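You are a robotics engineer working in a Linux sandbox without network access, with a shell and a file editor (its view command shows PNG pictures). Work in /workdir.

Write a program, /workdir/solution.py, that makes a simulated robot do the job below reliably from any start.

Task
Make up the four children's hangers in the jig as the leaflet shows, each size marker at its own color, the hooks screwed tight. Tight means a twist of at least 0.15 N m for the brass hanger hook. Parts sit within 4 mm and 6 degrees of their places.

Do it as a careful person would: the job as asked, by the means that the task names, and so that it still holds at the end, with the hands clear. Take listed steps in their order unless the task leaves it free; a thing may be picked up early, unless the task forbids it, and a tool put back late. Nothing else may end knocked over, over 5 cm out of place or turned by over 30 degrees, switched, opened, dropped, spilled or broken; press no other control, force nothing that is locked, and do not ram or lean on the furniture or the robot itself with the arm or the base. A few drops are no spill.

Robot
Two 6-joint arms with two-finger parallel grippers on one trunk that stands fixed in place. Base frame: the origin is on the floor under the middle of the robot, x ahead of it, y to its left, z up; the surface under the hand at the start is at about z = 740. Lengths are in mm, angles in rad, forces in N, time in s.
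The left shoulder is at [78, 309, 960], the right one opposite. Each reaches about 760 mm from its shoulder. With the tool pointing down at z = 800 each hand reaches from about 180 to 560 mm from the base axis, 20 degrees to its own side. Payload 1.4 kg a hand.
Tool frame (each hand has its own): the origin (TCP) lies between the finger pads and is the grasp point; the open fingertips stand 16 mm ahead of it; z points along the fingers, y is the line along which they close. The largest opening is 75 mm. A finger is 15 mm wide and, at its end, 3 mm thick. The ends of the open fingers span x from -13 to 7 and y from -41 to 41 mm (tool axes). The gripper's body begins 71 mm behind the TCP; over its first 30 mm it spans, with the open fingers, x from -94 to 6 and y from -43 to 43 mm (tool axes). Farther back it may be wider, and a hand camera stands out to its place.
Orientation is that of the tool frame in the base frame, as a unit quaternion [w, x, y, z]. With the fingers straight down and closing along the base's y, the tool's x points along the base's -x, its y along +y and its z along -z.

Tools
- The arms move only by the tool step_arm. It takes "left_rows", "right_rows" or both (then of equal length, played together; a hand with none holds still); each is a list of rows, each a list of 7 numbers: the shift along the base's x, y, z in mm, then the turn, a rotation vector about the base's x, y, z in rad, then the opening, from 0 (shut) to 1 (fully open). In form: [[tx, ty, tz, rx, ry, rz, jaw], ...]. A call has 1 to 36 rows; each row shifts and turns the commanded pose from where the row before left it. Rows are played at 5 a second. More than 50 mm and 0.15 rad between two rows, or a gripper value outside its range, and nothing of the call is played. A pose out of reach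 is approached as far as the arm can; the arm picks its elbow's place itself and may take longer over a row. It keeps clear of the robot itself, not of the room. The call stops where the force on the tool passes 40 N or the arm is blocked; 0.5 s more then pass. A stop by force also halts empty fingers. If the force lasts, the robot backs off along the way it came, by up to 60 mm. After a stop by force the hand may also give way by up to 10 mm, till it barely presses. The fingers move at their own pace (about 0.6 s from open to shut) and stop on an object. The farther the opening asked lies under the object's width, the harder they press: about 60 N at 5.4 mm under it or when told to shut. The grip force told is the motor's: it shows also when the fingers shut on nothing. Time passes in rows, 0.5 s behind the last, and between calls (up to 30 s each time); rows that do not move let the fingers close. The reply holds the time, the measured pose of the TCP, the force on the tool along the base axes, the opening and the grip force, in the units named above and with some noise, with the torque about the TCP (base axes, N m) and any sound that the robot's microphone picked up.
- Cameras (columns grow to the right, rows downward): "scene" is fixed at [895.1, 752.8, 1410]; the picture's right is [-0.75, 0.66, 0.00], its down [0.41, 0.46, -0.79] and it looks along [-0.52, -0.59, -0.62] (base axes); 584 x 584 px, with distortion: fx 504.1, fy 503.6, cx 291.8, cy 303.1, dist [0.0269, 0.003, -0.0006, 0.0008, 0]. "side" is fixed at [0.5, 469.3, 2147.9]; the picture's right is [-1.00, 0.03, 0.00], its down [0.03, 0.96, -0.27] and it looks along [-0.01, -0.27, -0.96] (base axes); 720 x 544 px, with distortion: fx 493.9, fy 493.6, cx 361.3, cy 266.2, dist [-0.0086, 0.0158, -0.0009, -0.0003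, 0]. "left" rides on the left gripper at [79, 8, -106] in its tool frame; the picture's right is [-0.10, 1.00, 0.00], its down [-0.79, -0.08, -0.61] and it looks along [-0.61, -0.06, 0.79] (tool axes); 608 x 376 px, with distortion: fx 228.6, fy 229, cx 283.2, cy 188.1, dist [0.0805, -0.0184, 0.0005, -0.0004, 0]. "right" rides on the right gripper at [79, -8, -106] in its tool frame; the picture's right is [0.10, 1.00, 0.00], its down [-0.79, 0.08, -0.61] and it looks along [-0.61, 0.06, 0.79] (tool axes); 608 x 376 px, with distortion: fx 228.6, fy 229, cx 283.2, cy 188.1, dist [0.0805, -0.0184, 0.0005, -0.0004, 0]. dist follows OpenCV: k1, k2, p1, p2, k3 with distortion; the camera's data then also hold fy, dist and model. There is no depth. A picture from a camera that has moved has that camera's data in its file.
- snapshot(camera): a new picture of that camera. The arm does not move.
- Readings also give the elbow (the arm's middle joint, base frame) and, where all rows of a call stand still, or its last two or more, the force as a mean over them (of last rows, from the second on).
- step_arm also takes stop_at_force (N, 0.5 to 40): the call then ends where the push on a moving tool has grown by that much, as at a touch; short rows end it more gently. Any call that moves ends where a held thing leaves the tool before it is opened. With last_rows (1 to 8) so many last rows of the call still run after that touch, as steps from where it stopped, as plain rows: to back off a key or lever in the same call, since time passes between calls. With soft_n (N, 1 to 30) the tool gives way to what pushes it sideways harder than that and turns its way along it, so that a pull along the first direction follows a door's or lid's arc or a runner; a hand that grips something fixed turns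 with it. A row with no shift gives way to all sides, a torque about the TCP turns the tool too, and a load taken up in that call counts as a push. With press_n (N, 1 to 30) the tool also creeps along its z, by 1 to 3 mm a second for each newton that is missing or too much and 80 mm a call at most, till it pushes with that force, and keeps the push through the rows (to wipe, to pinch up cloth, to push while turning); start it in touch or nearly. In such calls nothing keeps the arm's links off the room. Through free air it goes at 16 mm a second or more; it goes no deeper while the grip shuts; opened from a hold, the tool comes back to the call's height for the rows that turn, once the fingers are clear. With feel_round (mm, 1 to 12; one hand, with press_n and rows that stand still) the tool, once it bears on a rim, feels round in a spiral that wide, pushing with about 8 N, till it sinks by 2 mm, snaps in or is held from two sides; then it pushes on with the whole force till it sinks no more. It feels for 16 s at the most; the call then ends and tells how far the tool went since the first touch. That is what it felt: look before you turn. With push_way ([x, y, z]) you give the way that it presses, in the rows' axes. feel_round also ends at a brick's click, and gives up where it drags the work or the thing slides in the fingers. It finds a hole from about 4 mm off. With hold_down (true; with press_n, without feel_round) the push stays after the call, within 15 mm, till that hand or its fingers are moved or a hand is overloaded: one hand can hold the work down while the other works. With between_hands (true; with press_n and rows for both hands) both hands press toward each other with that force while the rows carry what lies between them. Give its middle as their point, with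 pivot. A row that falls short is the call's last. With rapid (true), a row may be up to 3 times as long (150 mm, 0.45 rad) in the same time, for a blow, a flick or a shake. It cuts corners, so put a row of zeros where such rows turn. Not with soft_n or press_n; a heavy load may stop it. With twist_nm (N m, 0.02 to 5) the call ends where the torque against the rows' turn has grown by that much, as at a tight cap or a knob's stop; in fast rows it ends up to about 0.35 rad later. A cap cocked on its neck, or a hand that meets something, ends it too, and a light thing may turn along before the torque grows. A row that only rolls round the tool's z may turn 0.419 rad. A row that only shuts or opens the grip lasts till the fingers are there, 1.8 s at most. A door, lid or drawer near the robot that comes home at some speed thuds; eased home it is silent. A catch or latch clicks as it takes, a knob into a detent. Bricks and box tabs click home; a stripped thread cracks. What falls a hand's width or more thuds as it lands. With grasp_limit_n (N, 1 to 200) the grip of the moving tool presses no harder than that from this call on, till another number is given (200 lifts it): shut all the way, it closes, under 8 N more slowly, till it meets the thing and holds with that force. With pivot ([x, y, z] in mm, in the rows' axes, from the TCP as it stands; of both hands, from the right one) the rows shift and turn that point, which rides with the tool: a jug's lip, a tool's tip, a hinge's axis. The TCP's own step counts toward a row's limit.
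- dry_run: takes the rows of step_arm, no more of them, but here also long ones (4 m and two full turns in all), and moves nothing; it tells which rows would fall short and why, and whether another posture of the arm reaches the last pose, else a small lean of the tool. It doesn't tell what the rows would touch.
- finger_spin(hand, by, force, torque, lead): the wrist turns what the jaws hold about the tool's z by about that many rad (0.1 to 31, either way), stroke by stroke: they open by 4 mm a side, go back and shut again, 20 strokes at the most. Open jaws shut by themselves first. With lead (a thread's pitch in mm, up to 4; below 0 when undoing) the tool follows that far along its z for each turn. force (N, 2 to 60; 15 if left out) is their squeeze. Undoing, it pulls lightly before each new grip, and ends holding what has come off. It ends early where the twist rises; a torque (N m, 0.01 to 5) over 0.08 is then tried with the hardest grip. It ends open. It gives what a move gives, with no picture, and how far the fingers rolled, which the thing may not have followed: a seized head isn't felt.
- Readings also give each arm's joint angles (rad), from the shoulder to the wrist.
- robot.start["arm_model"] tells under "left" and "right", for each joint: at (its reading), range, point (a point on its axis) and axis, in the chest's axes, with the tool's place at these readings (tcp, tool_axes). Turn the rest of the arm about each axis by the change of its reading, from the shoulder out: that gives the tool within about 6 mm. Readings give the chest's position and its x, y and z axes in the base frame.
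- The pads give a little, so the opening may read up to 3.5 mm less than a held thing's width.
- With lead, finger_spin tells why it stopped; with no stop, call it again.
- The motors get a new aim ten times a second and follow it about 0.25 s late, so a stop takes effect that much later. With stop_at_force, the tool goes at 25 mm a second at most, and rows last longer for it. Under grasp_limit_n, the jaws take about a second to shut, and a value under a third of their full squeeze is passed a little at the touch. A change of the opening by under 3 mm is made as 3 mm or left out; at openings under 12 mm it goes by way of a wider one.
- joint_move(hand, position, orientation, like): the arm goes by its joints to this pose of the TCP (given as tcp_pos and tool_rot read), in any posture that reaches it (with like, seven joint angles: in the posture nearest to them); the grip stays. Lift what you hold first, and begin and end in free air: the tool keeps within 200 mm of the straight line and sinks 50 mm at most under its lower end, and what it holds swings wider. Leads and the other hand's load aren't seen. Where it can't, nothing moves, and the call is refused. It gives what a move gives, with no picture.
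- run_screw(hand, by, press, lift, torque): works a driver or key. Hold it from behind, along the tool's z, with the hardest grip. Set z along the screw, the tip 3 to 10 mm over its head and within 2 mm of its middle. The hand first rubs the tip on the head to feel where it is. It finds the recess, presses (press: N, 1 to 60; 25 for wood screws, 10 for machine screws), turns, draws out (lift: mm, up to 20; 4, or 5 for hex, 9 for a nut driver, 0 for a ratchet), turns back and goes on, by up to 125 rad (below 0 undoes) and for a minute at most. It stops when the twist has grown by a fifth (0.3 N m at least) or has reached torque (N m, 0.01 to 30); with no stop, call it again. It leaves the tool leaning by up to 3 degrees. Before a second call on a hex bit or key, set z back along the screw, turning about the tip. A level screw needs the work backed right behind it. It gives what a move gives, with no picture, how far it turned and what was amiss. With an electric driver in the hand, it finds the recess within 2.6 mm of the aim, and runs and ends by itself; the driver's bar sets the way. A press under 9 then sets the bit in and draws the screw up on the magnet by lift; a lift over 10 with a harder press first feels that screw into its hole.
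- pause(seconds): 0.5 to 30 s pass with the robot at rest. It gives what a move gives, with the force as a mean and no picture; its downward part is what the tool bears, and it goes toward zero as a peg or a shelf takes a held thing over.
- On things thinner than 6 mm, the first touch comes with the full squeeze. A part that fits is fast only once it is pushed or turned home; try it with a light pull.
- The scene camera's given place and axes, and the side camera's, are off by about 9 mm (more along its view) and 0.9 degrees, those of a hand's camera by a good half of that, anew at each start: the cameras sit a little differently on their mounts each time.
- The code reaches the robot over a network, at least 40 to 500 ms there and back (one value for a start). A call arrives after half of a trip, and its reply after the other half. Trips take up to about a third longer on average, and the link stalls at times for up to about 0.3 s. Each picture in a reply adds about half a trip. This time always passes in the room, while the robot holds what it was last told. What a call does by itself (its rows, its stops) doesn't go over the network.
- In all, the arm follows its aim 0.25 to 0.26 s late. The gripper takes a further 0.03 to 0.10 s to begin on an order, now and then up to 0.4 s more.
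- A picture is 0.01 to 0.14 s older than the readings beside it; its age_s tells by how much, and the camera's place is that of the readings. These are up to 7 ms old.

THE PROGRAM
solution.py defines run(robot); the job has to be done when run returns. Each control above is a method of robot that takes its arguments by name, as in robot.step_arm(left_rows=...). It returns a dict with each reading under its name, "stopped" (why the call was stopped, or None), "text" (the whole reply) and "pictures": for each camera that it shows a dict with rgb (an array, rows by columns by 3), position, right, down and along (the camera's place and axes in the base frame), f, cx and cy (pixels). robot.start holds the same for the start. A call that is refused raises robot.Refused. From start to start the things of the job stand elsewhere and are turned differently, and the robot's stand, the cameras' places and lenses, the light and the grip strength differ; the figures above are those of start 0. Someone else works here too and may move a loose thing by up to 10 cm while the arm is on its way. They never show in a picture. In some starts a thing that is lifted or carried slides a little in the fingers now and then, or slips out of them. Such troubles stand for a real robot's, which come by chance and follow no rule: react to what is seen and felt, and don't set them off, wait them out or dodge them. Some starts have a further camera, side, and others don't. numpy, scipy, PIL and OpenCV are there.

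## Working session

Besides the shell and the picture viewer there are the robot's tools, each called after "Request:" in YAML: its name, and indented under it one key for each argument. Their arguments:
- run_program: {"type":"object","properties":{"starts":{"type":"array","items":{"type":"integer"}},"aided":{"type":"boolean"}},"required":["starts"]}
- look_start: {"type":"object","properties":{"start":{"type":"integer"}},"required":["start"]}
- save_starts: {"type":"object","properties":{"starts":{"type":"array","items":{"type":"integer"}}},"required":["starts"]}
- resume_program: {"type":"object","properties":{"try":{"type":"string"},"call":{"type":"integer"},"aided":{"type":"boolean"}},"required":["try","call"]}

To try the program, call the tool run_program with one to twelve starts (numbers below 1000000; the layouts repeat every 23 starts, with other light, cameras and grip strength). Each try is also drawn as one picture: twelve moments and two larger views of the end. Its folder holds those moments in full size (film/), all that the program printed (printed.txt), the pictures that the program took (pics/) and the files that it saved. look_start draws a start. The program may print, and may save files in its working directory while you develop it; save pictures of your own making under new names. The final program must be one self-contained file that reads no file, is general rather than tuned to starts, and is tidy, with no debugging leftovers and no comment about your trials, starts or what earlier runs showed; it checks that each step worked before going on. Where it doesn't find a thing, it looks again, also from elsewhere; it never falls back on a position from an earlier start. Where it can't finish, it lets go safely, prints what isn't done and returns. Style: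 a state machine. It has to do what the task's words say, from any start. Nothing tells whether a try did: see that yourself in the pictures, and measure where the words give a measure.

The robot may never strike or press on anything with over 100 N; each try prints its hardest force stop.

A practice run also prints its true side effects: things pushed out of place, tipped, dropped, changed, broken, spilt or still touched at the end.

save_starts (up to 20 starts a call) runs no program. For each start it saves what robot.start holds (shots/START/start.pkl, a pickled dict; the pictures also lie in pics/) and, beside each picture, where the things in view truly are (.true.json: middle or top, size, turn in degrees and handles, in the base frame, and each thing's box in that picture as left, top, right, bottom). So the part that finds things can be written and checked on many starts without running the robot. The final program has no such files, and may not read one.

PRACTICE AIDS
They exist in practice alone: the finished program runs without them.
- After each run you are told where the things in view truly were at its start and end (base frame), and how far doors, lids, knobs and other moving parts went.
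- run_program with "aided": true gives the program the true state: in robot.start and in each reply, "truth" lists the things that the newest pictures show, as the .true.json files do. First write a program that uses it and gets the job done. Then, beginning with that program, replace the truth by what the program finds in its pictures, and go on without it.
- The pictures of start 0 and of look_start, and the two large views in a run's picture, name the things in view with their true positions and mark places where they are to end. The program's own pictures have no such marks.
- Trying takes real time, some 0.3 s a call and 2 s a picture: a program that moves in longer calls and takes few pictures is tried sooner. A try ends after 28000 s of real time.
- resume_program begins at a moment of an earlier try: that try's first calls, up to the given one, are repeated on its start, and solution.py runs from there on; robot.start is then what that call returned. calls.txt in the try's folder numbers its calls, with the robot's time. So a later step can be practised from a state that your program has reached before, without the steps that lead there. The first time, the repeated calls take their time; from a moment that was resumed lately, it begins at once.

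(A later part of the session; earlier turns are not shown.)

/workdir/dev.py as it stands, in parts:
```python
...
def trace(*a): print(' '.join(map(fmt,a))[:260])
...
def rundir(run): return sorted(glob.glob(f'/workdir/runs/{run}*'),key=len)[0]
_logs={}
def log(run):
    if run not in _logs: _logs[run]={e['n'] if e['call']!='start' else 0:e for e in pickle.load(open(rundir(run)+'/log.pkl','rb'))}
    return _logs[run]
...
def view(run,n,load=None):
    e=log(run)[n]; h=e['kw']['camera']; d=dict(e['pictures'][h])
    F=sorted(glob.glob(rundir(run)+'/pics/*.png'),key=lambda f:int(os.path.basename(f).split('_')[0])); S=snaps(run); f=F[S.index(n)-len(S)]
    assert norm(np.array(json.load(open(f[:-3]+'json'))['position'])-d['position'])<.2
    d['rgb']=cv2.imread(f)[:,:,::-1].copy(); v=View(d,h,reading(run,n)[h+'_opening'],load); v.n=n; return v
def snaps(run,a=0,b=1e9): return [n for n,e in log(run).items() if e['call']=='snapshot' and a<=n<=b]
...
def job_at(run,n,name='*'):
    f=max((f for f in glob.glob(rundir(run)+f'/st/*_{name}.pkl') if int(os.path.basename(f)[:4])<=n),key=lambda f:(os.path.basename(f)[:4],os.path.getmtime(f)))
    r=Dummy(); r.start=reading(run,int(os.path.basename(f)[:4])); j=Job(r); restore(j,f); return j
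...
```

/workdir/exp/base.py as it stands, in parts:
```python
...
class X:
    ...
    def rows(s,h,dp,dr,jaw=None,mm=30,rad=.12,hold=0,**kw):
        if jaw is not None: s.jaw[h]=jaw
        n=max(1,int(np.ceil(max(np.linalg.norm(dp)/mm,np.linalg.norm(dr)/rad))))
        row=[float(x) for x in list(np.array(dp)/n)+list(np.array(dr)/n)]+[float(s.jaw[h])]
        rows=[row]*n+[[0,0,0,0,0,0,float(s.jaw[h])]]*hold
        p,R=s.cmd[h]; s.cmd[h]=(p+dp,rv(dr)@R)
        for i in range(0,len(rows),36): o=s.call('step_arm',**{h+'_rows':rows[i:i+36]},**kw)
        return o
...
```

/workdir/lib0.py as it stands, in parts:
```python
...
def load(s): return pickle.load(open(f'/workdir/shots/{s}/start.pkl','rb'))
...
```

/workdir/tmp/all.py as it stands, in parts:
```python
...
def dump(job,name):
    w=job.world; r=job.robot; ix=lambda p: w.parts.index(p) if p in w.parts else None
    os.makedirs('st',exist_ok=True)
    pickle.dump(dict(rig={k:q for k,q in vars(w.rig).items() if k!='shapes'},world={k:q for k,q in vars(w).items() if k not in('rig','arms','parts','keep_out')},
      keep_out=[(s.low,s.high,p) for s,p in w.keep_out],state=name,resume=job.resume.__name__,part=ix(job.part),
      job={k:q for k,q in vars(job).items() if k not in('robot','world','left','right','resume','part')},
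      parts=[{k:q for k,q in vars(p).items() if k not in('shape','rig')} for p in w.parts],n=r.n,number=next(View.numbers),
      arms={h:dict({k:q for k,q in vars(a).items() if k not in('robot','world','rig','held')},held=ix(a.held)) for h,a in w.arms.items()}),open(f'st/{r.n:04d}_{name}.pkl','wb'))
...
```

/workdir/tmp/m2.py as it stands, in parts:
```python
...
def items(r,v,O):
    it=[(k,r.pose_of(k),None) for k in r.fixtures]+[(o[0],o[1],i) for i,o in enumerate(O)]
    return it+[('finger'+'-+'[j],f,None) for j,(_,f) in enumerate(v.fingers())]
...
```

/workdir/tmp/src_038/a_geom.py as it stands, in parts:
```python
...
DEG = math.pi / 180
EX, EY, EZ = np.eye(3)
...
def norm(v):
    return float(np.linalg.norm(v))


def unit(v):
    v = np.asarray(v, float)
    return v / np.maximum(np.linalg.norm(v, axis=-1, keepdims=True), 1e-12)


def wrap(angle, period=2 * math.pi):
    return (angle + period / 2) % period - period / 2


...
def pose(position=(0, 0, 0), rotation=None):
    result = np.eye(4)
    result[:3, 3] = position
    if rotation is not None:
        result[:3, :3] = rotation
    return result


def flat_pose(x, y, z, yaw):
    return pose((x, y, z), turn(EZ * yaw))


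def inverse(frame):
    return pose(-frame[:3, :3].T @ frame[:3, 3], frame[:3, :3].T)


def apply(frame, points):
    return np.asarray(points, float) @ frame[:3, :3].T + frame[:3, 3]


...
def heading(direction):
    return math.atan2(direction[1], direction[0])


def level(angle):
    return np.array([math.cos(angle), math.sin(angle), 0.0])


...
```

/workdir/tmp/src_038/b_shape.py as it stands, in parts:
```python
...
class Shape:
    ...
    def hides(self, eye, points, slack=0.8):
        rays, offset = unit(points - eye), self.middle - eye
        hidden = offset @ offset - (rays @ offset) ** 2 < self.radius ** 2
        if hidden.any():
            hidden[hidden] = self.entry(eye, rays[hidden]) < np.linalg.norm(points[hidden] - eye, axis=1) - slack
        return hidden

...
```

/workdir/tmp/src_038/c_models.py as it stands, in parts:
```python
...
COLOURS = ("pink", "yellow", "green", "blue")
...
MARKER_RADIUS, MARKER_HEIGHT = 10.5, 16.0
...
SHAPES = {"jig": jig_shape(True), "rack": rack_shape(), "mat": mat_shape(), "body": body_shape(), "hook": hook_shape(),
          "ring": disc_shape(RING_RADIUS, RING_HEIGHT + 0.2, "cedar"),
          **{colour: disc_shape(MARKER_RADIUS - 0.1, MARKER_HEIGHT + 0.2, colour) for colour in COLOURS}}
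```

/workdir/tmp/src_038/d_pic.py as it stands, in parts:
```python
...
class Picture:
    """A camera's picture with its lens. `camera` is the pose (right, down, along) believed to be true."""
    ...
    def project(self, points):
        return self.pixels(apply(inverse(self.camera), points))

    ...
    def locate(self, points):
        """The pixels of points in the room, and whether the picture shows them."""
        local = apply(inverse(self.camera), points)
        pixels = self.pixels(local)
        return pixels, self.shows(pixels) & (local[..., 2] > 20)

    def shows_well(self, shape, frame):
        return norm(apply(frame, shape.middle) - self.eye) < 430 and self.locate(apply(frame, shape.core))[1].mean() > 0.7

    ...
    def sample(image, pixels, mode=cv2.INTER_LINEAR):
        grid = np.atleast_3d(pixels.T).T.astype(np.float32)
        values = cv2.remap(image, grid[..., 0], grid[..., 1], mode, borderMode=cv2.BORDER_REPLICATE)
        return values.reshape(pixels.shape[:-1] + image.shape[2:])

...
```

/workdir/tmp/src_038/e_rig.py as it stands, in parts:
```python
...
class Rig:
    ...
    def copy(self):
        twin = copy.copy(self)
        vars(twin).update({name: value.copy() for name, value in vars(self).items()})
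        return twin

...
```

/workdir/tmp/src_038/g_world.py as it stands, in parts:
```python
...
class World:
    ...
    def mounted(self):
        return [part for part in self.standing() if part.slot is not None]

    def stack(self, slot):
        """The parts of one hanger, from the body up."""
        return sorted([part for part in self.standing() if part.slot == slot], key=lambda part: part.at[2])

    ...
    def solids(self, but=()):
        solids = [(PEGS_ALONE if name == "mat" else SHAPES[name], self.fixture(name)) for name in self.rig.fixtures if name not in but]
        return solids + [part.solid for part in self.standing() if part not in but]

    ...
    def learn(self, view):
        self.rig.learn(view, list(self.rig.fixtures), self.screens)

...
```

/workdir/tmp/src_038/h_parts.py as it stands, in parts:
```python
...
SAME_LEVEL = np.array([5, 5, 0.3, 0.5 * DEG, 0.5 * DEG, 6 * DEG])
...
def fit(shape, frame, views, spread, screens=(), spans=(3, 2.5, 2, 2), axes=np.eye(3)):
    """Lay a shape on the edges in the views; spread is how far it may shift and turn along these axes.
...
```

View /workdir/tmp/v5.png

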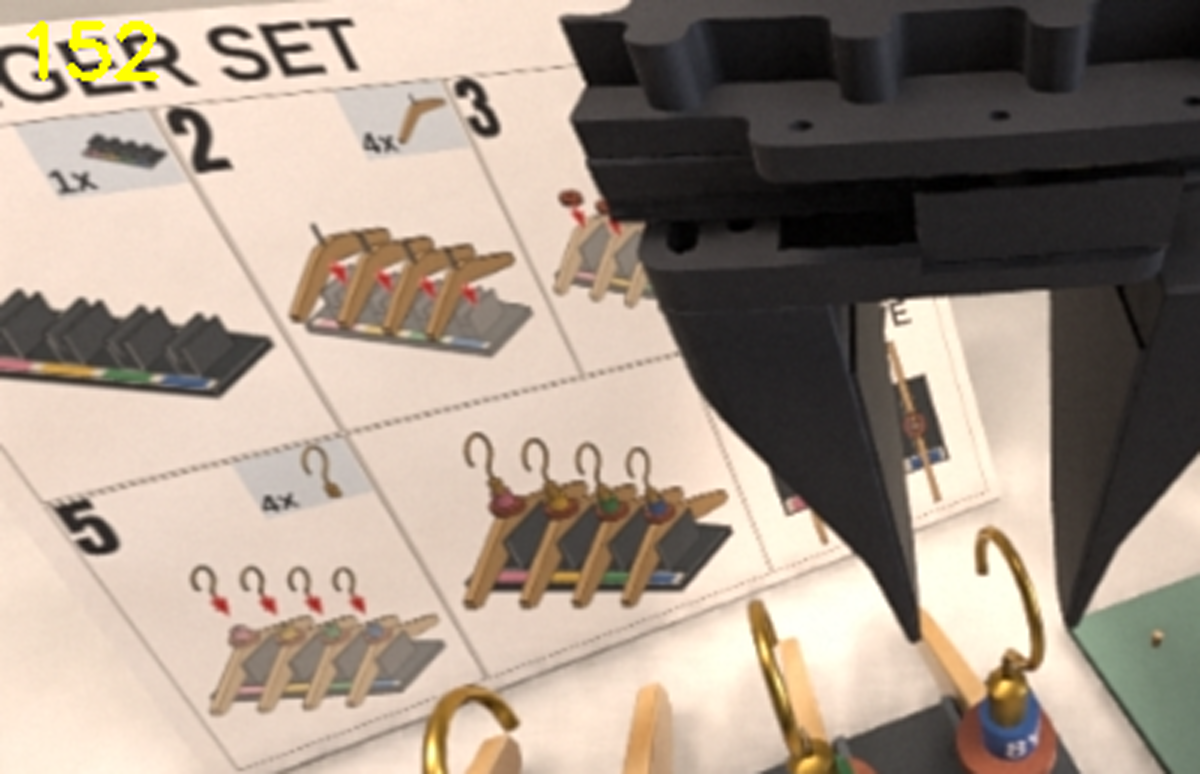

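```bash
cd /workdir && cat > tmp/v6.py <<'E'
import pickle,glob
for d in sorted(glob.glob('/workdir/runs/0[23]*')):
    try: L=pickle.load(open(d+'/log.pkl','rb'))
    except Exception: continue
    if len(L)<1000: continue
    first,last={},{}
    for e in L:
        for t in e.get('truth') or []:
            if 'marker' in t['name']: first.setdefault(t['name'][0],t.get('tilt')); last[t['name'][0]]=t.get('tilt')
    s=int(d.split('start')[1]); x=[f'{k}:{first[k]}>{last[k]}' for k in first if first[k]>5 or last[k]>5]
    if first: print(d[14:],s%23,*x,end=' | ')
print()
import json
seen={}
for d in sorted(glob.glob('/workdir/shots/*')):
    s=int(d.split('/')[-1])%23
    for f in glob.glob(d+'/**/*.true.json',recursive=True):
        T=json.load(open(f)); T=T if isinstance(T,list) else next(v for v in T.values() if isinstance(v,list))
        for t in T:
            if 'marker' in t['name'] and t.get('tilt',0)>5: seen.setdefault(s,{})[t['name'][0]]=t['tilt']
print(sorted(seen.items()))
E
python3 tmp/v6.py; sed -n 7,100p src/d_pic.py; grep -n "^class View" -A42 src/e_rig.py | cut -d- -f2-; sed -n 1,40p src/h_parts.py
```

```text
020_start18 18 y:27>0 g:90>1 | 020_start2 2 | 020_start4 4 | 021_start0 0 y:90>180 | 021_start11 11 b:29>0 | 021_start4 4 | 021_start7 7 | 021_start8 8 y:90>0 g:90>180 | 021_start9 9 | 022_start10 10 | 022_start11 11 b:29>0 | 022_start13 13 | 022_start14 14 | 022_start15 15 y:0>90 | 022_start16 16 | 022_start3 3 | 022_start4 4 | 022_start5 5 | 022_start6 6 | 023_start1 1 y:31>0 | 023_start12 12 | 023_start14 14 | 023_start15 15 | 023_start17 17 | 023_start19 19 g:29>0 | 023_start20 20 | 023_start21 21 | 023_start22 22 y:27>0 | 023_start23 0 y:90>0 | 023_start25 2 | 023_start30 7 | 024_start1 1 y:31>0 | 024_start12 12 | 024_start20 20 | 024_start25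 2 | 030_start24 1 y:31>0 | 030_start26 3 | 030_start28 5 | 030_start29 6 | 030_start31 8 y:90>0 g:90>180 | 030_start32 9 | 030_start33 10 | 030_start34 11 b:29>0 | 030_start36 13 | 030_start39 16 | 030_start41 18 y:27>0 g:90>0 | 031_start46 0 y:90>180 | 031_start48 2 | 031_start53 7 | 031_start54 8 y:90>0 g:90>180 | 031_start57 11 b:29>0 | 031_start58 12 | 031_start60 14 | 031_start61 15 | 031_start62 16 | 031_start63 17 | 031_start64 18 y:27>0 g:90>1 | 031_start66 20 | 
[(0, {'y': 90}), (1, {'y': 31}), (8, {'y': 90, 'g': 90}), (11, {'b': 29}), (18, {'y': 27, 'g': 90}), (19, {'g': 29}), (22, {'y': 27})]
class Picture:
    """A camera's picture with its lens. `camera` is the pose (right, down, along) believed to be true."""

    def __init__(self, data):
        self.rgb = np.asarray(data["rgb"])
        self.height, self.width = self.rgb.shape[:2]
        self.focal = np.array([data["f"], data.get("fy", data["f"])], float)
        self.middle = np.array([data["cx"], data["cy"]], float)
        self.lens = np.array(data.get("dist", np.zeros(5)), float)
        u, _, vt = np.linalg.svd(np.array([data["right"], data["down"], data["along"]], float).T)
        self.told = pose(data["position"], u @ vt)
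        self.camera = self.told.copy()
        self.smooth = cv2.GaussianBlur(self.rgb.astype(np.float32), (0, 0), 0.6)
        logs = np.log(self.smooth + 8)
        self.chroma = logs[..., ::2] - logs[..., 1:2]
        self.blind = np.zeros((self.height, self.width), bool)

    @property
    def eye(self):
        return self.camera[:3, 3]

    def pixels(self, local):
        """Pixels of points given in the camera's frame."""
        depth = np.maximum(local[..., 2], 1e-3)
        x, y = np.clip(local[..., 0] / depth, -4, 4), np.clip(local[..., 1] / depth, -4, 4)
        k1, k2, p1, p2, k3 = self.lens
        r2 = np.minimum(x * x + y * y, 2.6)
        gain = 1 + r2 * (k1 + r2 * (k2 + r2 * k3))
        bent = [x * gain + 2 * p1 * x * y + p2 * (r2 + 2 * x * x), y * gain + p1 * (r2 + 2 * y * y) + 2 * p2 * x * y]
        return np.stack(bent, -1) * self.focal + self.middle

    def project(self, points):
        return self.pixels(apply(inverse(self.camera), points))

    def rays(self, pixels):
        pixels = np.asarray(pixels, float).reshape(-1, 2)
        local = np.c_[(pixels - self.middle) / self.focal, np.ones(len(pixels))]
        for _ in range(8):
            local[:, :2] += (pixels - self.pixels(local)) / self.focal * 0.9
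        return unit(local @ self.camera[:3, :3].T)

    def on_level(self, pixels, z):
        rays = self.rays(pixels)
        return self.eye + rays * ((z - self.eye[2]) / np.minimum(rays[:, 2], -1e-3))[:, None]

    def shows(self, pixels, border=3):
        inside = ((pixels > border) & (pixels < np.array([self.width, self.height]) - 1 - border)).all(-1)
        index = np.clip(np.round(pixels).astype(int), 0, [self.width - 1, self.height - 1])
        return inside & ~self.blind[index[..., 1], index[..., 0]]

    def locate(self, points):
        """The pixels of points in the room, and whether the picture shows them."""
        local = apply(inverse(self.camera), points)
        pixels = self.pixels(local)
        return pixels, self.shows(pixels) & (local[..., 2] > 20)

    def shows_well(self, shape, frame):
        return norm(apply(frame, shape.middle) - self.eye) < 430 and self.locate(apply(frame, shape.core))[1].mean() > 0.7

    @staticmethod
    def sample(image, pixels, mode=cv2.INTER_LINEAR):
        grid = np.atleast_3d(pixels.T).T.astype(np.float32)
        values = cv2.remap(image, grid[..., 0], grid[..., 1], mode, borderMode=cv2.BORDER_REPLICATE)
        return values.reshape(pixels.shape[:-1] + image.shape[2:])

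    def cover(self, shape, relative, grow=0):
        """The pixels that a shape takes up; relative is its pose in the camera's frame."""
        mask = np.zeros((self.height, self.width), np.uint8)
        for piece in shape.pieces:
            local = apply(relative, np.vstack([piece.corners, piece.marks.at[::2]]))
            corners = np.round(self.pixels(local[local[:, 2] > 5]) * 8).astype(np.int32)
            if len(corners) and isinstance(piece, Wire):
                width = round(2 * piece.half * self.focal[0] / max(local[:, 2].mean(), 20))
                cv2.polylines(mask, [corners[:len(piece.corners)]], False, 1, max(1, width), shift=3)
            elif len(corners):
                cv2.fillConvexPoly(mask, cv2.convexHull(corners), 1, shift=3)
        if grow:
            mask = cv2.dilate(mask, cv2.getStructuringElement(cv2.MORPH_ELLIPSE, (2 * grow + 1,) * 2))
        return mask > 0

    def normals(self, marks):
        """Pixels of marks given in the camera's frame, and the outward normals of their edges there."""
        pixels = self.pixels(marks.at)
        along = unit(self.pixels(marks.at + 0.3 * marks.along) - pixels)
        normals = np.c_[-along[:, 1], along[:, 0]]
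        outward = ((self.pixels(marks.at + 0.3 * marks.out) - pixels) * normals).sum(1)
        return pixels, normals * np.where(outward < 0, -1, 1)[:, None]

    def find_edges(self, marks, span):
        """Seek each mark's edge within span pixels. Gives the edge's pixels, its normals and a weight from 0 to 1."""
        pixels, normals = self.normals(marks)
        steps = np.arange(-span - 1, span + 1.01, 0.5)
        grid = pixels[:, None] + normals[:, None] * steps[None, :, None]
        along = np.c_[-normals[:, 1], normals[:, 0]][:, None]
7:class View(Picture):
    """A hand camera's picture together with the state of its arm."""

    numbers = itertools.count()

    def __init__(self, data, hand, opening, load=None):
        super().__init__(data)
        self.hand, self.opening, self.load = hand, opening, load
        self.tool = self.told @ inverse(MOUNT[hand])
        self.joints = backward(hand, self.tool, reached=True)
        self.number, self.give = next(View.numbers), np.zeros(6)
        self.seen = {}

    def fingers(self):
        return [(FINGERS[k], self.tool @ pose(EY * k * self.opening / 2)) for k in (-1, 1)]

    def mask_gripper(self, grow, fingers=True, load=True):
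        back = inverse(self.camera)
        self.blind = self.cover(PALM, back @ self.tool, grow)
        for shape, place in self.fingers() if fingers else []:
            self.blind |= self.cover(shape, back @ place, grow)
        if load and self.load:
            self.blind |= self.cover(self.load[0], back @ self.tool @ self.load[1], grow + 3)


class Rig:
    """A Gaussian belief about each arm (errors of its joints, its stand and its camera's mount) and the fixtures (x, y, yaw)."""

    JOINTS, STAND, CAMERA = slice(0, 14), slice(14, 20), slice(20, 26)
    USUAL = np.r_[[0.0] * 6, np.array([0.045, 0.06, 0.5, 0.8, 0.12, 0, 0, 0]) * DEG, 0, 0, -1.8, 0, -0.8 * DEG, 0, [0.0] * 6]
    ARM = np.r_[np.array([0.5, 0.6, 0.6, 2.3, 1.5, 3.2, 0.03, 0.1, 0.2, 0.3, 0.08, 0.8, 3.5, 0.4]) * DEG,
                9, 6, 2, np.array([0.25, 0.3, 0.1]) * DEG, [3.8] * 3, [0.3 * DEG] * 3]
    STRETCHED = np.array([[1, 0, 0, 0, 0, 0], [0, -0.47, 1, -0.3, 0, 0], [0, 0, 0, 1, 0, 0]]).T
    GIVE = np.array([0.07, 0.07, 0.07, 0.09, 0.09, 0.15]) * DEG
    PLACE = np.array([20.0, 20.0, 5 * DEG])
    PIXEL = 0.8

    def __init__(self):
        size = len(self.ARM)
        self.index = {hand: np.arange(size) + k * size for k, hand in enumerate(HANDS)}
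        self.usual, self.spread = np.tile(self.USUAL, 2), np.tile(self.ARM, 2)
        self.values, self.sureness = self.usual, np.diag(self.spread ** -2.0)
        self.fixtures, self.shapes, self.lessons = {}, {}, {}


# ======================================================================================
# Finding and measuring parts
# ======================================================================================

FAR_OFF = 680.0  # beyond this x the leaflet may stand, whose drawings look much like parts
BLUR = 0.25  # so many pixels all edges may seem to lie too far out or in
ANY_POSE = np.array([5, 5, 5, 12 * DEG, 12 * DEG, 12 * DEG])
SAME_LEVEL = np.array([5, 5, 0.3, 0.5 * DEG, 0.5 * DEG, 6 * DEG])
WIDE_SPANS = (10, 7, 4, 3, 2, 2)


def fit(shape, frame, views, spread, screens=(), spans=(3, 2.5, 2, 2), axes=np.eye(3)):
    """Lay a shape on the edges in the views; spread is how far it may shift and turn along these axes.

    Gives its pose and the share of its edges that agree, which is None where too little of it shows."""
    total, spread, judged = np.zeros(7), np.r_[spread, BLUR], []
    for span in spans:
        centre = apply(frame, shape.middle)
        basis, sureness, pull, judged = twists_at(centre, axes), np.diag(spread ** -2.0), -total / spread ** 2, []
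        for view in views:
            marks = view.visible(shape, frame, screens)
            if len(marks) >= 8:
                errors, slopes, weights = view.match(marks, span)
                errors, slopes = errors + total[6], np.c_[twist_slopes(marks, slopes) @ basis, np.ones(len(marks))]
                sureness += slopes.T * weights @ slopes / 0.7 ** 2
                pull -= slopes.T * weights @ errors / 0.7 ** 2
                judged.append((errors, weights))
        step = np.linalg.solve(sureness, pull)
        total += step
        frame = shifted(turned_about(frame, centre, turn(axes @ step[3:6])), axes @ step[:3])
    return frame, agreement(*np.hstack(judged)) if judged else None


def best_fit(shape, frame, views, spread, screens, spans):
    """The better of a near and a wide search for a shape's edges."""
    results = [fit(shape, frame, views, spread, screens, some) for some in (spans, WIDE_SPANS)]
    return max(((found, agreed or 0.0) for found, agreed in results), key=lambda result: result[1])
```

```bash
cd /workdir && nproc && sed -n '/    def visible/,/^def twist_about/p' src/d_pic.py | head -24 && grep -n "def learn" -A8 src/g_world.py | cut -d- -f2- && cat > tmp/t1.py <<'E'
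from dev import *
import dev
dev.trace=lambda *a:None
part=int(os.environ['PART']); D=[]
for d in sorted(glob.glob('runs/03[01]_*'))[part::2]:
    run=os.path.basename(d); L=log(run)
    if len(L)<1000: continue
    fs=sorted(glob.glob(d+'/st/*_inspect.pkl'))
    if not fs: continue
    n0=int(os.path.basename(fs[0])[:4]); j=job_at(run,n0,'inspect'); w=j.world
    for n in snaps(run,n0)[:12]:
        v=view(run,n); w.learn(v); T={t['name'].split()[0]:t for t in L[n].get('truth') or []}
        for p in w.mounted():
            if p.kind in COLOURS and p.kind in T and v.shows_well(*p.solid):
                fr,q=fit(*p.solid,[v],SAME_LEVEL/3,w.solids([p]))
                if (q or 0)>.4: D.append(dict(run=run,n=n,kind=p.kind,frame=fr,camera=v.camera,tool=v.tool,yaw=T[p.kind]['yaw'],tilt=T[p.kind]['tilt'],q=q,
                    crop=(lambda u:(u,v.rgb[max(0,u[1]-60):u[1]+60,max(0,u[0]-60):u[0]+60].copy(),v.blind[max(0,u[1]-60):u[1]+60,max(0,u[0]-60):u[0]+60].copy()))(v.project(p.at).astype(int)),data=L[n]['pictures'][v.hand]))
    dev._logs.clear()
pickle.dump(D,open('tmp/letters%d.pkl'%part,'wb')); print(len(D))
E
for p in 0 1; do PART=$p python3 -c "exec(open('tmp/t1.py').read())" & done; wait
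cat > tmp/t2.py <<'E'
from dev import *
D=sum((pickle.load(open('tmp/letters%d.pkl'%k,'rb')) for k in (0,1)),[])
def V(e):
    u,c,b=e['crop']; rgb=np.zeros((376,608,3),np.uint8); s=np.s_[max(0,u[1]-60):u[1]+60,max(0,u[0]-60):u[0]+60]; rgb[s]=c
    v=Picture(dict(e['data'],rgb=rgb)); v.camera=e['camera']; v.blind[:]=True; v.blind[s]=b; return v
if __name__=='__main__':
  th,z=np.meshgrid(np.arange(0,360,1.)*DEG,np.arange(8,-8.01,-10.5*DEG)); N=np.stack([np.cos(th),np.sin(th),0*th],-1); rows=[]; M={}
  for kind in COLOURS:
    S=np.zeros(th.shape); W=S+1e-6
    for e in D:
        if e['kind']!=kind or e['tilt']>20: continue
        v=V(e); fr=flat_pose(*e['frame'][:3,3],e['yaw']*DEG); P=apply(fr,N*10.5+EZ*z[...,None]); to=v.eye-P; dist=np.linalg.norm(to,axis=-1)
        c=((N@fr[:3,:3].T)*to).sum(-1)/dist; px,ok=v.locate(P); w=ok*np.maximum(c*150/dist,0)**8*(c>.3)
        if (w>0).sum()<100: continue
        g=np.log(v.sample(v.rgb.astype(np.float32),px,cv2.INTER_CUBIC)[...,0].clip(0)+8); g-=np.median(g[w>0]); S+=g*w; W+=w
    m=S/W; M[kind]=m; rows.append(np.uint8(np.clip(128+m*120/abs(m[15:-15]).max(),0,255)))
  pickle.dump(M,open('tmp/mean_letters.pkl','wb'))
  cv2.imwrite('tmp/t2.png',cv2.resize(np.vstack(rows),None,fx=3,fy=3))
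E
python3 -c "exec(open('tmp/t2.py').read())"
```

```text
2
    def visible(self, shape, frame, screens=()):
        """The shape's edge marks in the room that this picture can show; screens are (shape, pose) pairs in the way."""
        marks = shape.edges(apply(inverse(frame), self.eye)).moved(frame)
        marks = marks[self.locate(marks.at)[1]]
        for other, place in screens:
            back = inverse(place)
            marks = marks[~other.hides(apply(back, self.eye), apply(back, marks.at), 2.0)]
        return marks

    def match(self, marks, span):
        """Marks in the room against the picture's edges: errors in pixels, their slopes per mm, and weights."""
        local = marks.moved(inverse(self.camera))
        found, normals, weights = self.find_edges(local, span)
        pixels = self.pixels(local.at)
        slopes = [((self.pixels(local.at + 0.01 * axis) - pixels) * normals).sum(1) / 0.01 for axis in self.camera[:3, :3]]
        errors = ((pixels - found) * normals).sum(1)
        return errors, np.stack(slopes, 1), weights / (1 + (errors / (0.3 * span + 0.1)) ** 2) ** 2

    def contrast(self, marks, twists, width):
        """For each trial twist of the marks: how well colours this many pixels to either side fit their tints."""
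        local = marks.moved(inverse(self.camera))
        _, normals = self.normals(local)
        moved = marks.at + twists[:, None, :3] + np.cross(twists[:, None, 3:], marks.at)
        pixels = self.project(moved)
102:    def learn(self, view):
        self.rig.learn(view, list(self.rig.fixtures), self.screens)

    def ground(self, points, rim=0.0):
        """The height of the table, or of a fixture's plate, under points; plates count as wider by `rim`."""
        heights = np.full(np.shape(points)[:-1], TABLE)
        for name in self.rig.fixtures:
            over = (np.abs(apply(inverse(self.fixture(name)), points)[..., :2]) < SHAPES[name].high[:2] + rim).all(-1)
            heights = np.where(over, TABLE + (JIG_PLATE if name == "jig" else PLATE), heights)Traceback (most recent call last):
  File "<string>", line 1, in <module>
    exec(open('tmp/t1.py').read())
    ~~~~^^^^^^^^^^^^^^^^^^^^^^^^^^
  File "<string>", line 12, in <module>
  File "/workdir/dev.py", line 22, in view
    F=sorted(glob.glob(rundir(run)+'/pics/*.png'),key=lambda f:int(os.path.basename(f).split('_')[0])); S=snaps(run); f=F[S.index(n)-len(S)]
                                                                                                                        ~^^^^^^^^^^^^^^^^^^^
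IndexError: list index out of range
Traceback (most recent call last):
  File "<string>", line 1, in <module>
    exec(open('tmp/t1.py').read())
    ~~~~^^^^^^^^^^^^^^^^^^^^^^^^^^
  File "<string>", line 12, in <module>
  File "/workdir/dev.py", line 22, in view
    F=sorted(glob.glob(rundir(run)+'/pics/*.png'),key=lambda f:int(os.path.basename(f).split('_')[0])); S=snaps(run); f=F[S.index(n)-len(S)]
                                                                                                                        ~^^^^^^^^^^^^^^^^^^^
IndexError: list index out of range
Traceback (most recent call last):
  File "<string>", line 1, in <module>
    exec(open('tmp/t2.py').read())
    ~~~~^^^^^^^^^^^^^^^^^^^^^^^^^^
  File "<string>", line 2, in <module>
  File "<string>", line 2, in <genexpr>
FileNotFoundError: [Errno 2] No such file or directory: 'tmp/letters0.pkl'
```

View /workdir/tmp/t2.png

```text
The path /workdir/tmp/t2.png does not exist. Please provide a valid path.
```

```bash
cd /workdir && python3 - <<'E'
s=open('dev.py').read()
a=s.index("    F=sorted(glob.glob(rundir(run)+'/pics/*.png')"); b=s.index("    d['rgb']=cv2.imread")
s=s[:a]+"    f=files(run)[n]\n"+s[b:]
s+='''
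_files={}
def files(run):
    "the saved picture of each snapshot that has one"
    if run not in _files:
        F=sorted(glob.glob(rundir(run)+'/pics/*t.png'),key=lambda f:int(os.path.basename(f).split('_')[0])); key={}
        for f in F:
            c=json.load(open(f[:-3]+'json')); key[tuple(np.round(c['position'],1))+tuple(np.round(c['along'],3))]=f
        R={}
        for n in snaps(run):
            e=log(run)[n]; c=e['pictures'][e['kw']['camera']]; k=tuple(np.round(c['position'],1))+tuple(np.round(c['along'],3))
            if k in key: R[n]=key[k]
        _files[run]=R
    return _files[run]
'''
open('dev.py','w').write(s)
s=open('tmp/t1.py').read()
s=s.replace("n0=int(os.path.basename(fs[0])[:4])","n0=int(os.path.basename(fs[-1])[:4])").replace("for n in snaps(run,n0)[:12]:","for n in [n for n in snaps(run,n0)[:12] if n in files(run)]:")
open('tmp/t1.py','w').write(s)
E
python3 -c "
from dev import *
print(len(files('031_start54')),len(snaps('031_start54')),list(files('031_start54'))[::8])"
for p in 0 1; do PART=$p python3 -c "exec(open('tmp/t1.py').read())" & done; wait; python3 -c "exec(open('tmp/t2.py').read())"
```

```text
277 277 [1, 14, 26, 39, 51, 63, 96, 128, 165, 201, 235, 269, 308, 346, 382, 418, 455, 497, 583, 622, 657, 690, 731, 777, 924, 958, 977, 1121, 1153, 1295, 1329, 1460, 1476, 1511, 1527]
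201
193
```

View /workdir/tmp/t2.png

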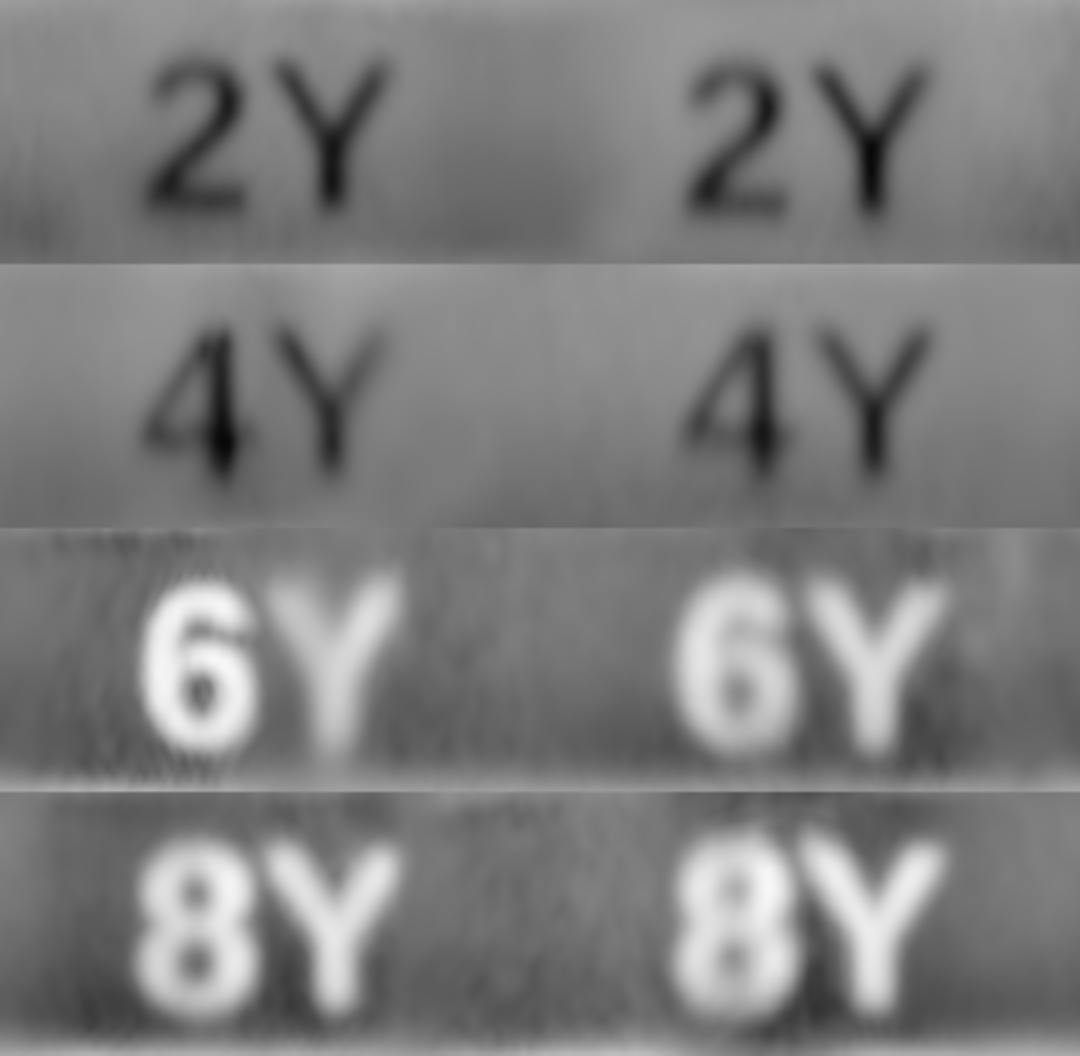

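```bash
cd /workdir && cat > src/h_read.py <<'E'


# ======================================================================================
# Reading which way up a size marker is
# ======================================================================================

# The size is printed twice round the barrel; its strokes are given in mm, to the right and upward.
LETTER_Y = [(0.8, 4.3), (3.9, -0.6), (3.9, -4.5), (3.9, -0.6), (7, 4.3)]
DIGITS = {"pink": [(-6.8, 2.6), (-5.8, 3.9), (-4.3, 4.1), (-2.6, 3.1), (-2.4, 1.2), (-6.7, -4), (-1.7, -4.1)],
          "yellow": [(-2.9, -4.5), (-2.9, 4.3), (-7.2, -2.3), (-1.2, -2.4)],
          "green": [(-2, 3.3), (-4.3, 4.2), (-6.2, 2.9), (-6.8, -0.4), (-6.2, -3.4), (-4.2, -4.4), (-2, -3), (-2, -0.5), (-4.1, 0.8), (-6.4, -0.4)],
          "blue": [(-6.3, 1.2), (-6.3, 3.3), (-4.3, 4.3), (-2.3, 3.3), (-2.3, 1.2), (-6.7, -1), (-6.7, -3.3), (-4.3, -4.4), (-1.9, -3.3),
                   (-1.9, -1), (-6.3, 1.2)]}
INK = {"pink": -1, "yellow": -1, "green": 1, "blue": 1}
COLUMNS, ROWS = 120, 23
CELL = 2 * math.pi * MARKER_RADIUS / COLUMNS


def lettering(colour):
    """The unrolled barrel of an upright marker."""
    half = np.zeros((ROWS, COLUMNS // 2), np.uint8)
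    for stroke in (DIGITS[colour], LETTER_Y):
        cells = np.array(stroke) * (1, -1) / CELL + (COLUMNS // 4, ROWS // 2)
        cv2.polylines(half, [np.round(cells * 8).astype(np.int32)], False, 255, 1, cv2.LINE_AA, 3)
    return np.tile(cv2.GaussianBlur(half / 255.0, (0, 0), 1.3), 2)


def unrolled(view, part, screens):
    """The ink that a view shows round a marker's barrel, and how well it shows each cell."""
    frame = fit(*part.solid, [view], np.array([1, 1, 1] + [0.5 * DEG] * 3), screens)[0]
    normals = np.array([level(k * CELL / MARKER_RADIUS) for k in range(COLUMNS)])
    points = apply(frame, normals * MARKER_RADIUS + EZ * CELL * (ROWS // 2 - np.arange(ROWS))[:, None, None]).reshape(-1, 3)
    pixels, shown = view.locate(points)
    for shape, place in screens:
        shown &= ~shape.hides(apply(inverse(place), view.eye), apply(inverse(place), points), 2.0)
    sight = (view.eye - points).reshape(ROWS, COLUMNS, 3)
    facing = (unit(sight) * (normals @ frame[:3, :3].T)).sum(2)
    weights = shown.reshape(ROWS, COLUMNS) * (facing > 0.25) * (facing * 150 / np.linalg.norm(sight, axis=2)) ** 2
    if not weights.any():
        return weights, weights
    colours = view.sample(view.smooth, pixels.reshape(ROWS, COLUMNS, 2))
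    plain = np.median(colours[weights > 0], axis=0)
    return INK[part.kind] * (colours[..., 0] - plain[0]) / (plain.max() + 8), weights


def reads_upright(world, part, views):
    """How much better the size matches with the marker's z as its top than as its foot; near 0 where it cannot be read."""
    print_up = lettering(part.kind)
    patterns = np.array([[np.roll(image, k, 1) for k in range(COLUMNS // 2)] for image in (print_up, print_up[::-1, ::-1])])
    angles, heights = np.meshgrid(np.arange(COLUMNS) * CELL / MARKER_RADIUS, np.linspace(1, -1, ROWS))
    shading = np.stack([np.ones_like(angles), np.cos(angles), np.sin(angles), heights], 2)
    products, pattern_power, ink_power = np.zeros(patterns.shape[:2]), 0.5, 0.2
    for ink, weights in (unrolled(view, part, world.solids([part])) for view in views):
        cells, roots = weights > 0, np.sqrt(weights[weights > 0])
        if cells.sum() > 200:
            basis = np.linalg.qr(shading[cells] * roots[:, None])[0]
            slack = np.array([np.roll(patterns, shift, (2, 3))[..., cells] for shift in itertools.product((0, -1, 1), repeat=2)])
            seen, sought = (values - values @ basis @ basis.T for values in (ink[cells] * roots, slack * roots))
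            products += (sought @ seen).max(0)
            pattern_power, ink_power = pattern_power + (sought[0] ** 2).sum(2), ink_power + seen @ seen
    top, foot = (products / np.sqrt(pattern_power * ink_power)).max(1)
    trace("  reads", part.kind, len(views), top, foot)
    return top ** 2 - foot ** 2
E
grep -n "def hides" -A12 src/b_shape.py | tail -16; grep -n "^def unit" -A3 src/a_geom.py
cat > tmp/t3.py <<'E'
__name__='x'
exec(open('tmp/t2.py').read())
import dev
last=[]
dev.trace=lambda *a:last.append(a)
R=[]; t=time.time()
for e in D:
    fr=e['frame']; p=types.SimpleNamespace(kind=e['kind'],solid=(SHAPES[e['kind']],fr))
    w=types.SimpleNamespace(solids=lambda x:[(SHAPES['ring'],fr@pose(-EZ*12.5))])
    v=V(e); m=reads_upright(w,p,[v]); s=1 if e['tilt']<90 else -1
    to=v.eye-fr[:3,3]; off=abs(wrap(heading(to)-(e['yaw']+90)*DEG,math.pi))/DEG
    R.append((m*s,max(last[-1][-2:]),off,norm(to[:2])/norm(to)*150/norm(to),COLOURS.index(e['kind']),s))
R=np.array(R); print((time.time()-t)/len(R)); np.set_printoptions(precision=2)
for a,b in ((0,.35),(.35,.5),(.5,.7),(.7,2)):
    for o in ((0,45),(45,70),(70,91)):
        k=(R[:,3]>=a)&(R[:,3]<b)&(R[:,2]>=o[0])&(R[:,2]<o[1])
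        if k.any(): print((a,b),o,k.sum(),'margin',np.percentile(R[k,0],(0,5,25,50,75)),'best',np.percentile(R[k,1],(5,50)))
for c in range(4): print(COLOURS[c],np.percentile(R[R[:,4]==c,0],(0,5,25,50,75)))
print('inverted',R[R[:,5]<0,0])
E
python3 -c "exec(open('tmp/t3.py').read())"
```

```text
153:    def hides(self, eye, points, slack=0.8):
154-        rays, offset = unit(points - eye), self.middle - eye
155-        hidden = offset @ offset - (rays @ offset) ** 2 < self.radius ** 2
156-        if hidden.any():
157-            hidden[hidden] = self.entry(eye, rays[hidden]) < np.linalg.norm(points[hidden] - eye, axis=1) - slack
158-        return hidden
159-
160-    def edges(self, eye):
161-        """The outline and the drawn edges as they show from this point, all in the shape's frame."""
162-        found = [self.drawn]
163-        for tint in dict.fromkeys(piece.tint for piece in self.pieces if piece.tint):
164-            marks = Marks.join([piece.outline(eye) for piece in self.pieces if piece.tint == tint])
165-            aside = unit(np.cross(marks.along, marks.at - eye))
33:def unit(v):
34-    v = np.asarray(v, float)
35-    return v / np.maximum(np.linalg.norm(v, axis=-1, keepdims=True), 1e-12)
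36-
0.019748802717567095
(0, 0.35) (0, 45) 88 margin [-0.    0.    0.06  0.14  0.2 ] best [0.25 0.59]
(0, 0.35) (45, 70) 49 margin [-0.01 -0.    0.01  0.07  0.11] best [0.08 0.43]
(0, 0.35) (70, 91) 48 margin [-0.04 -0.01 -0.    0.    0.02] best [0.01 0.19]
(0.35, 0.5) (0, 45) 94 margin [-0.05  0.04  0.16  0.24  0.31] best [0.49 0.71]
(0.35, 0.5) (45, 70) 57 margin [-0.04 -0.03  0.02  0.12  0.18] best [0.3  0.56]
(0.35, 0.5) (70, 91) 35 margin [-0.09  0.    0.02  0.06  0.11] best [0.19 0.42]
(0.5, 0.7) (0, 45) 10 margin [0.29 0.31 0.34 0.36 0.39] best [0.8  0.84]
(0.5, 0.7) (45, 70) 6 margin [0.17 0.19 0.27 0.33 0.38] best [0.65 0.78]
(0.5, 0.7) (70, 91) 7 margin [0.04 0.05 0.09 0.14 0.21] best [0.3  0.57]
pink [-0.05 -0.02  0.01  0.1   0.23]
yellow [-0.03 -0.01  0.01  0.09  0.18]
green [-0.09  0.    0.07  0.14  0.22]
blue [-0.01  0.01  0.07  0.17  0.25]
inverted [-0.    0.29  0.15  0.12  0.27  0.08  0.06  0.17  0.38  0.12  0.45 -0.04  0.28  0.39  0.2   0.05  0.16  0.33  0.01]
```

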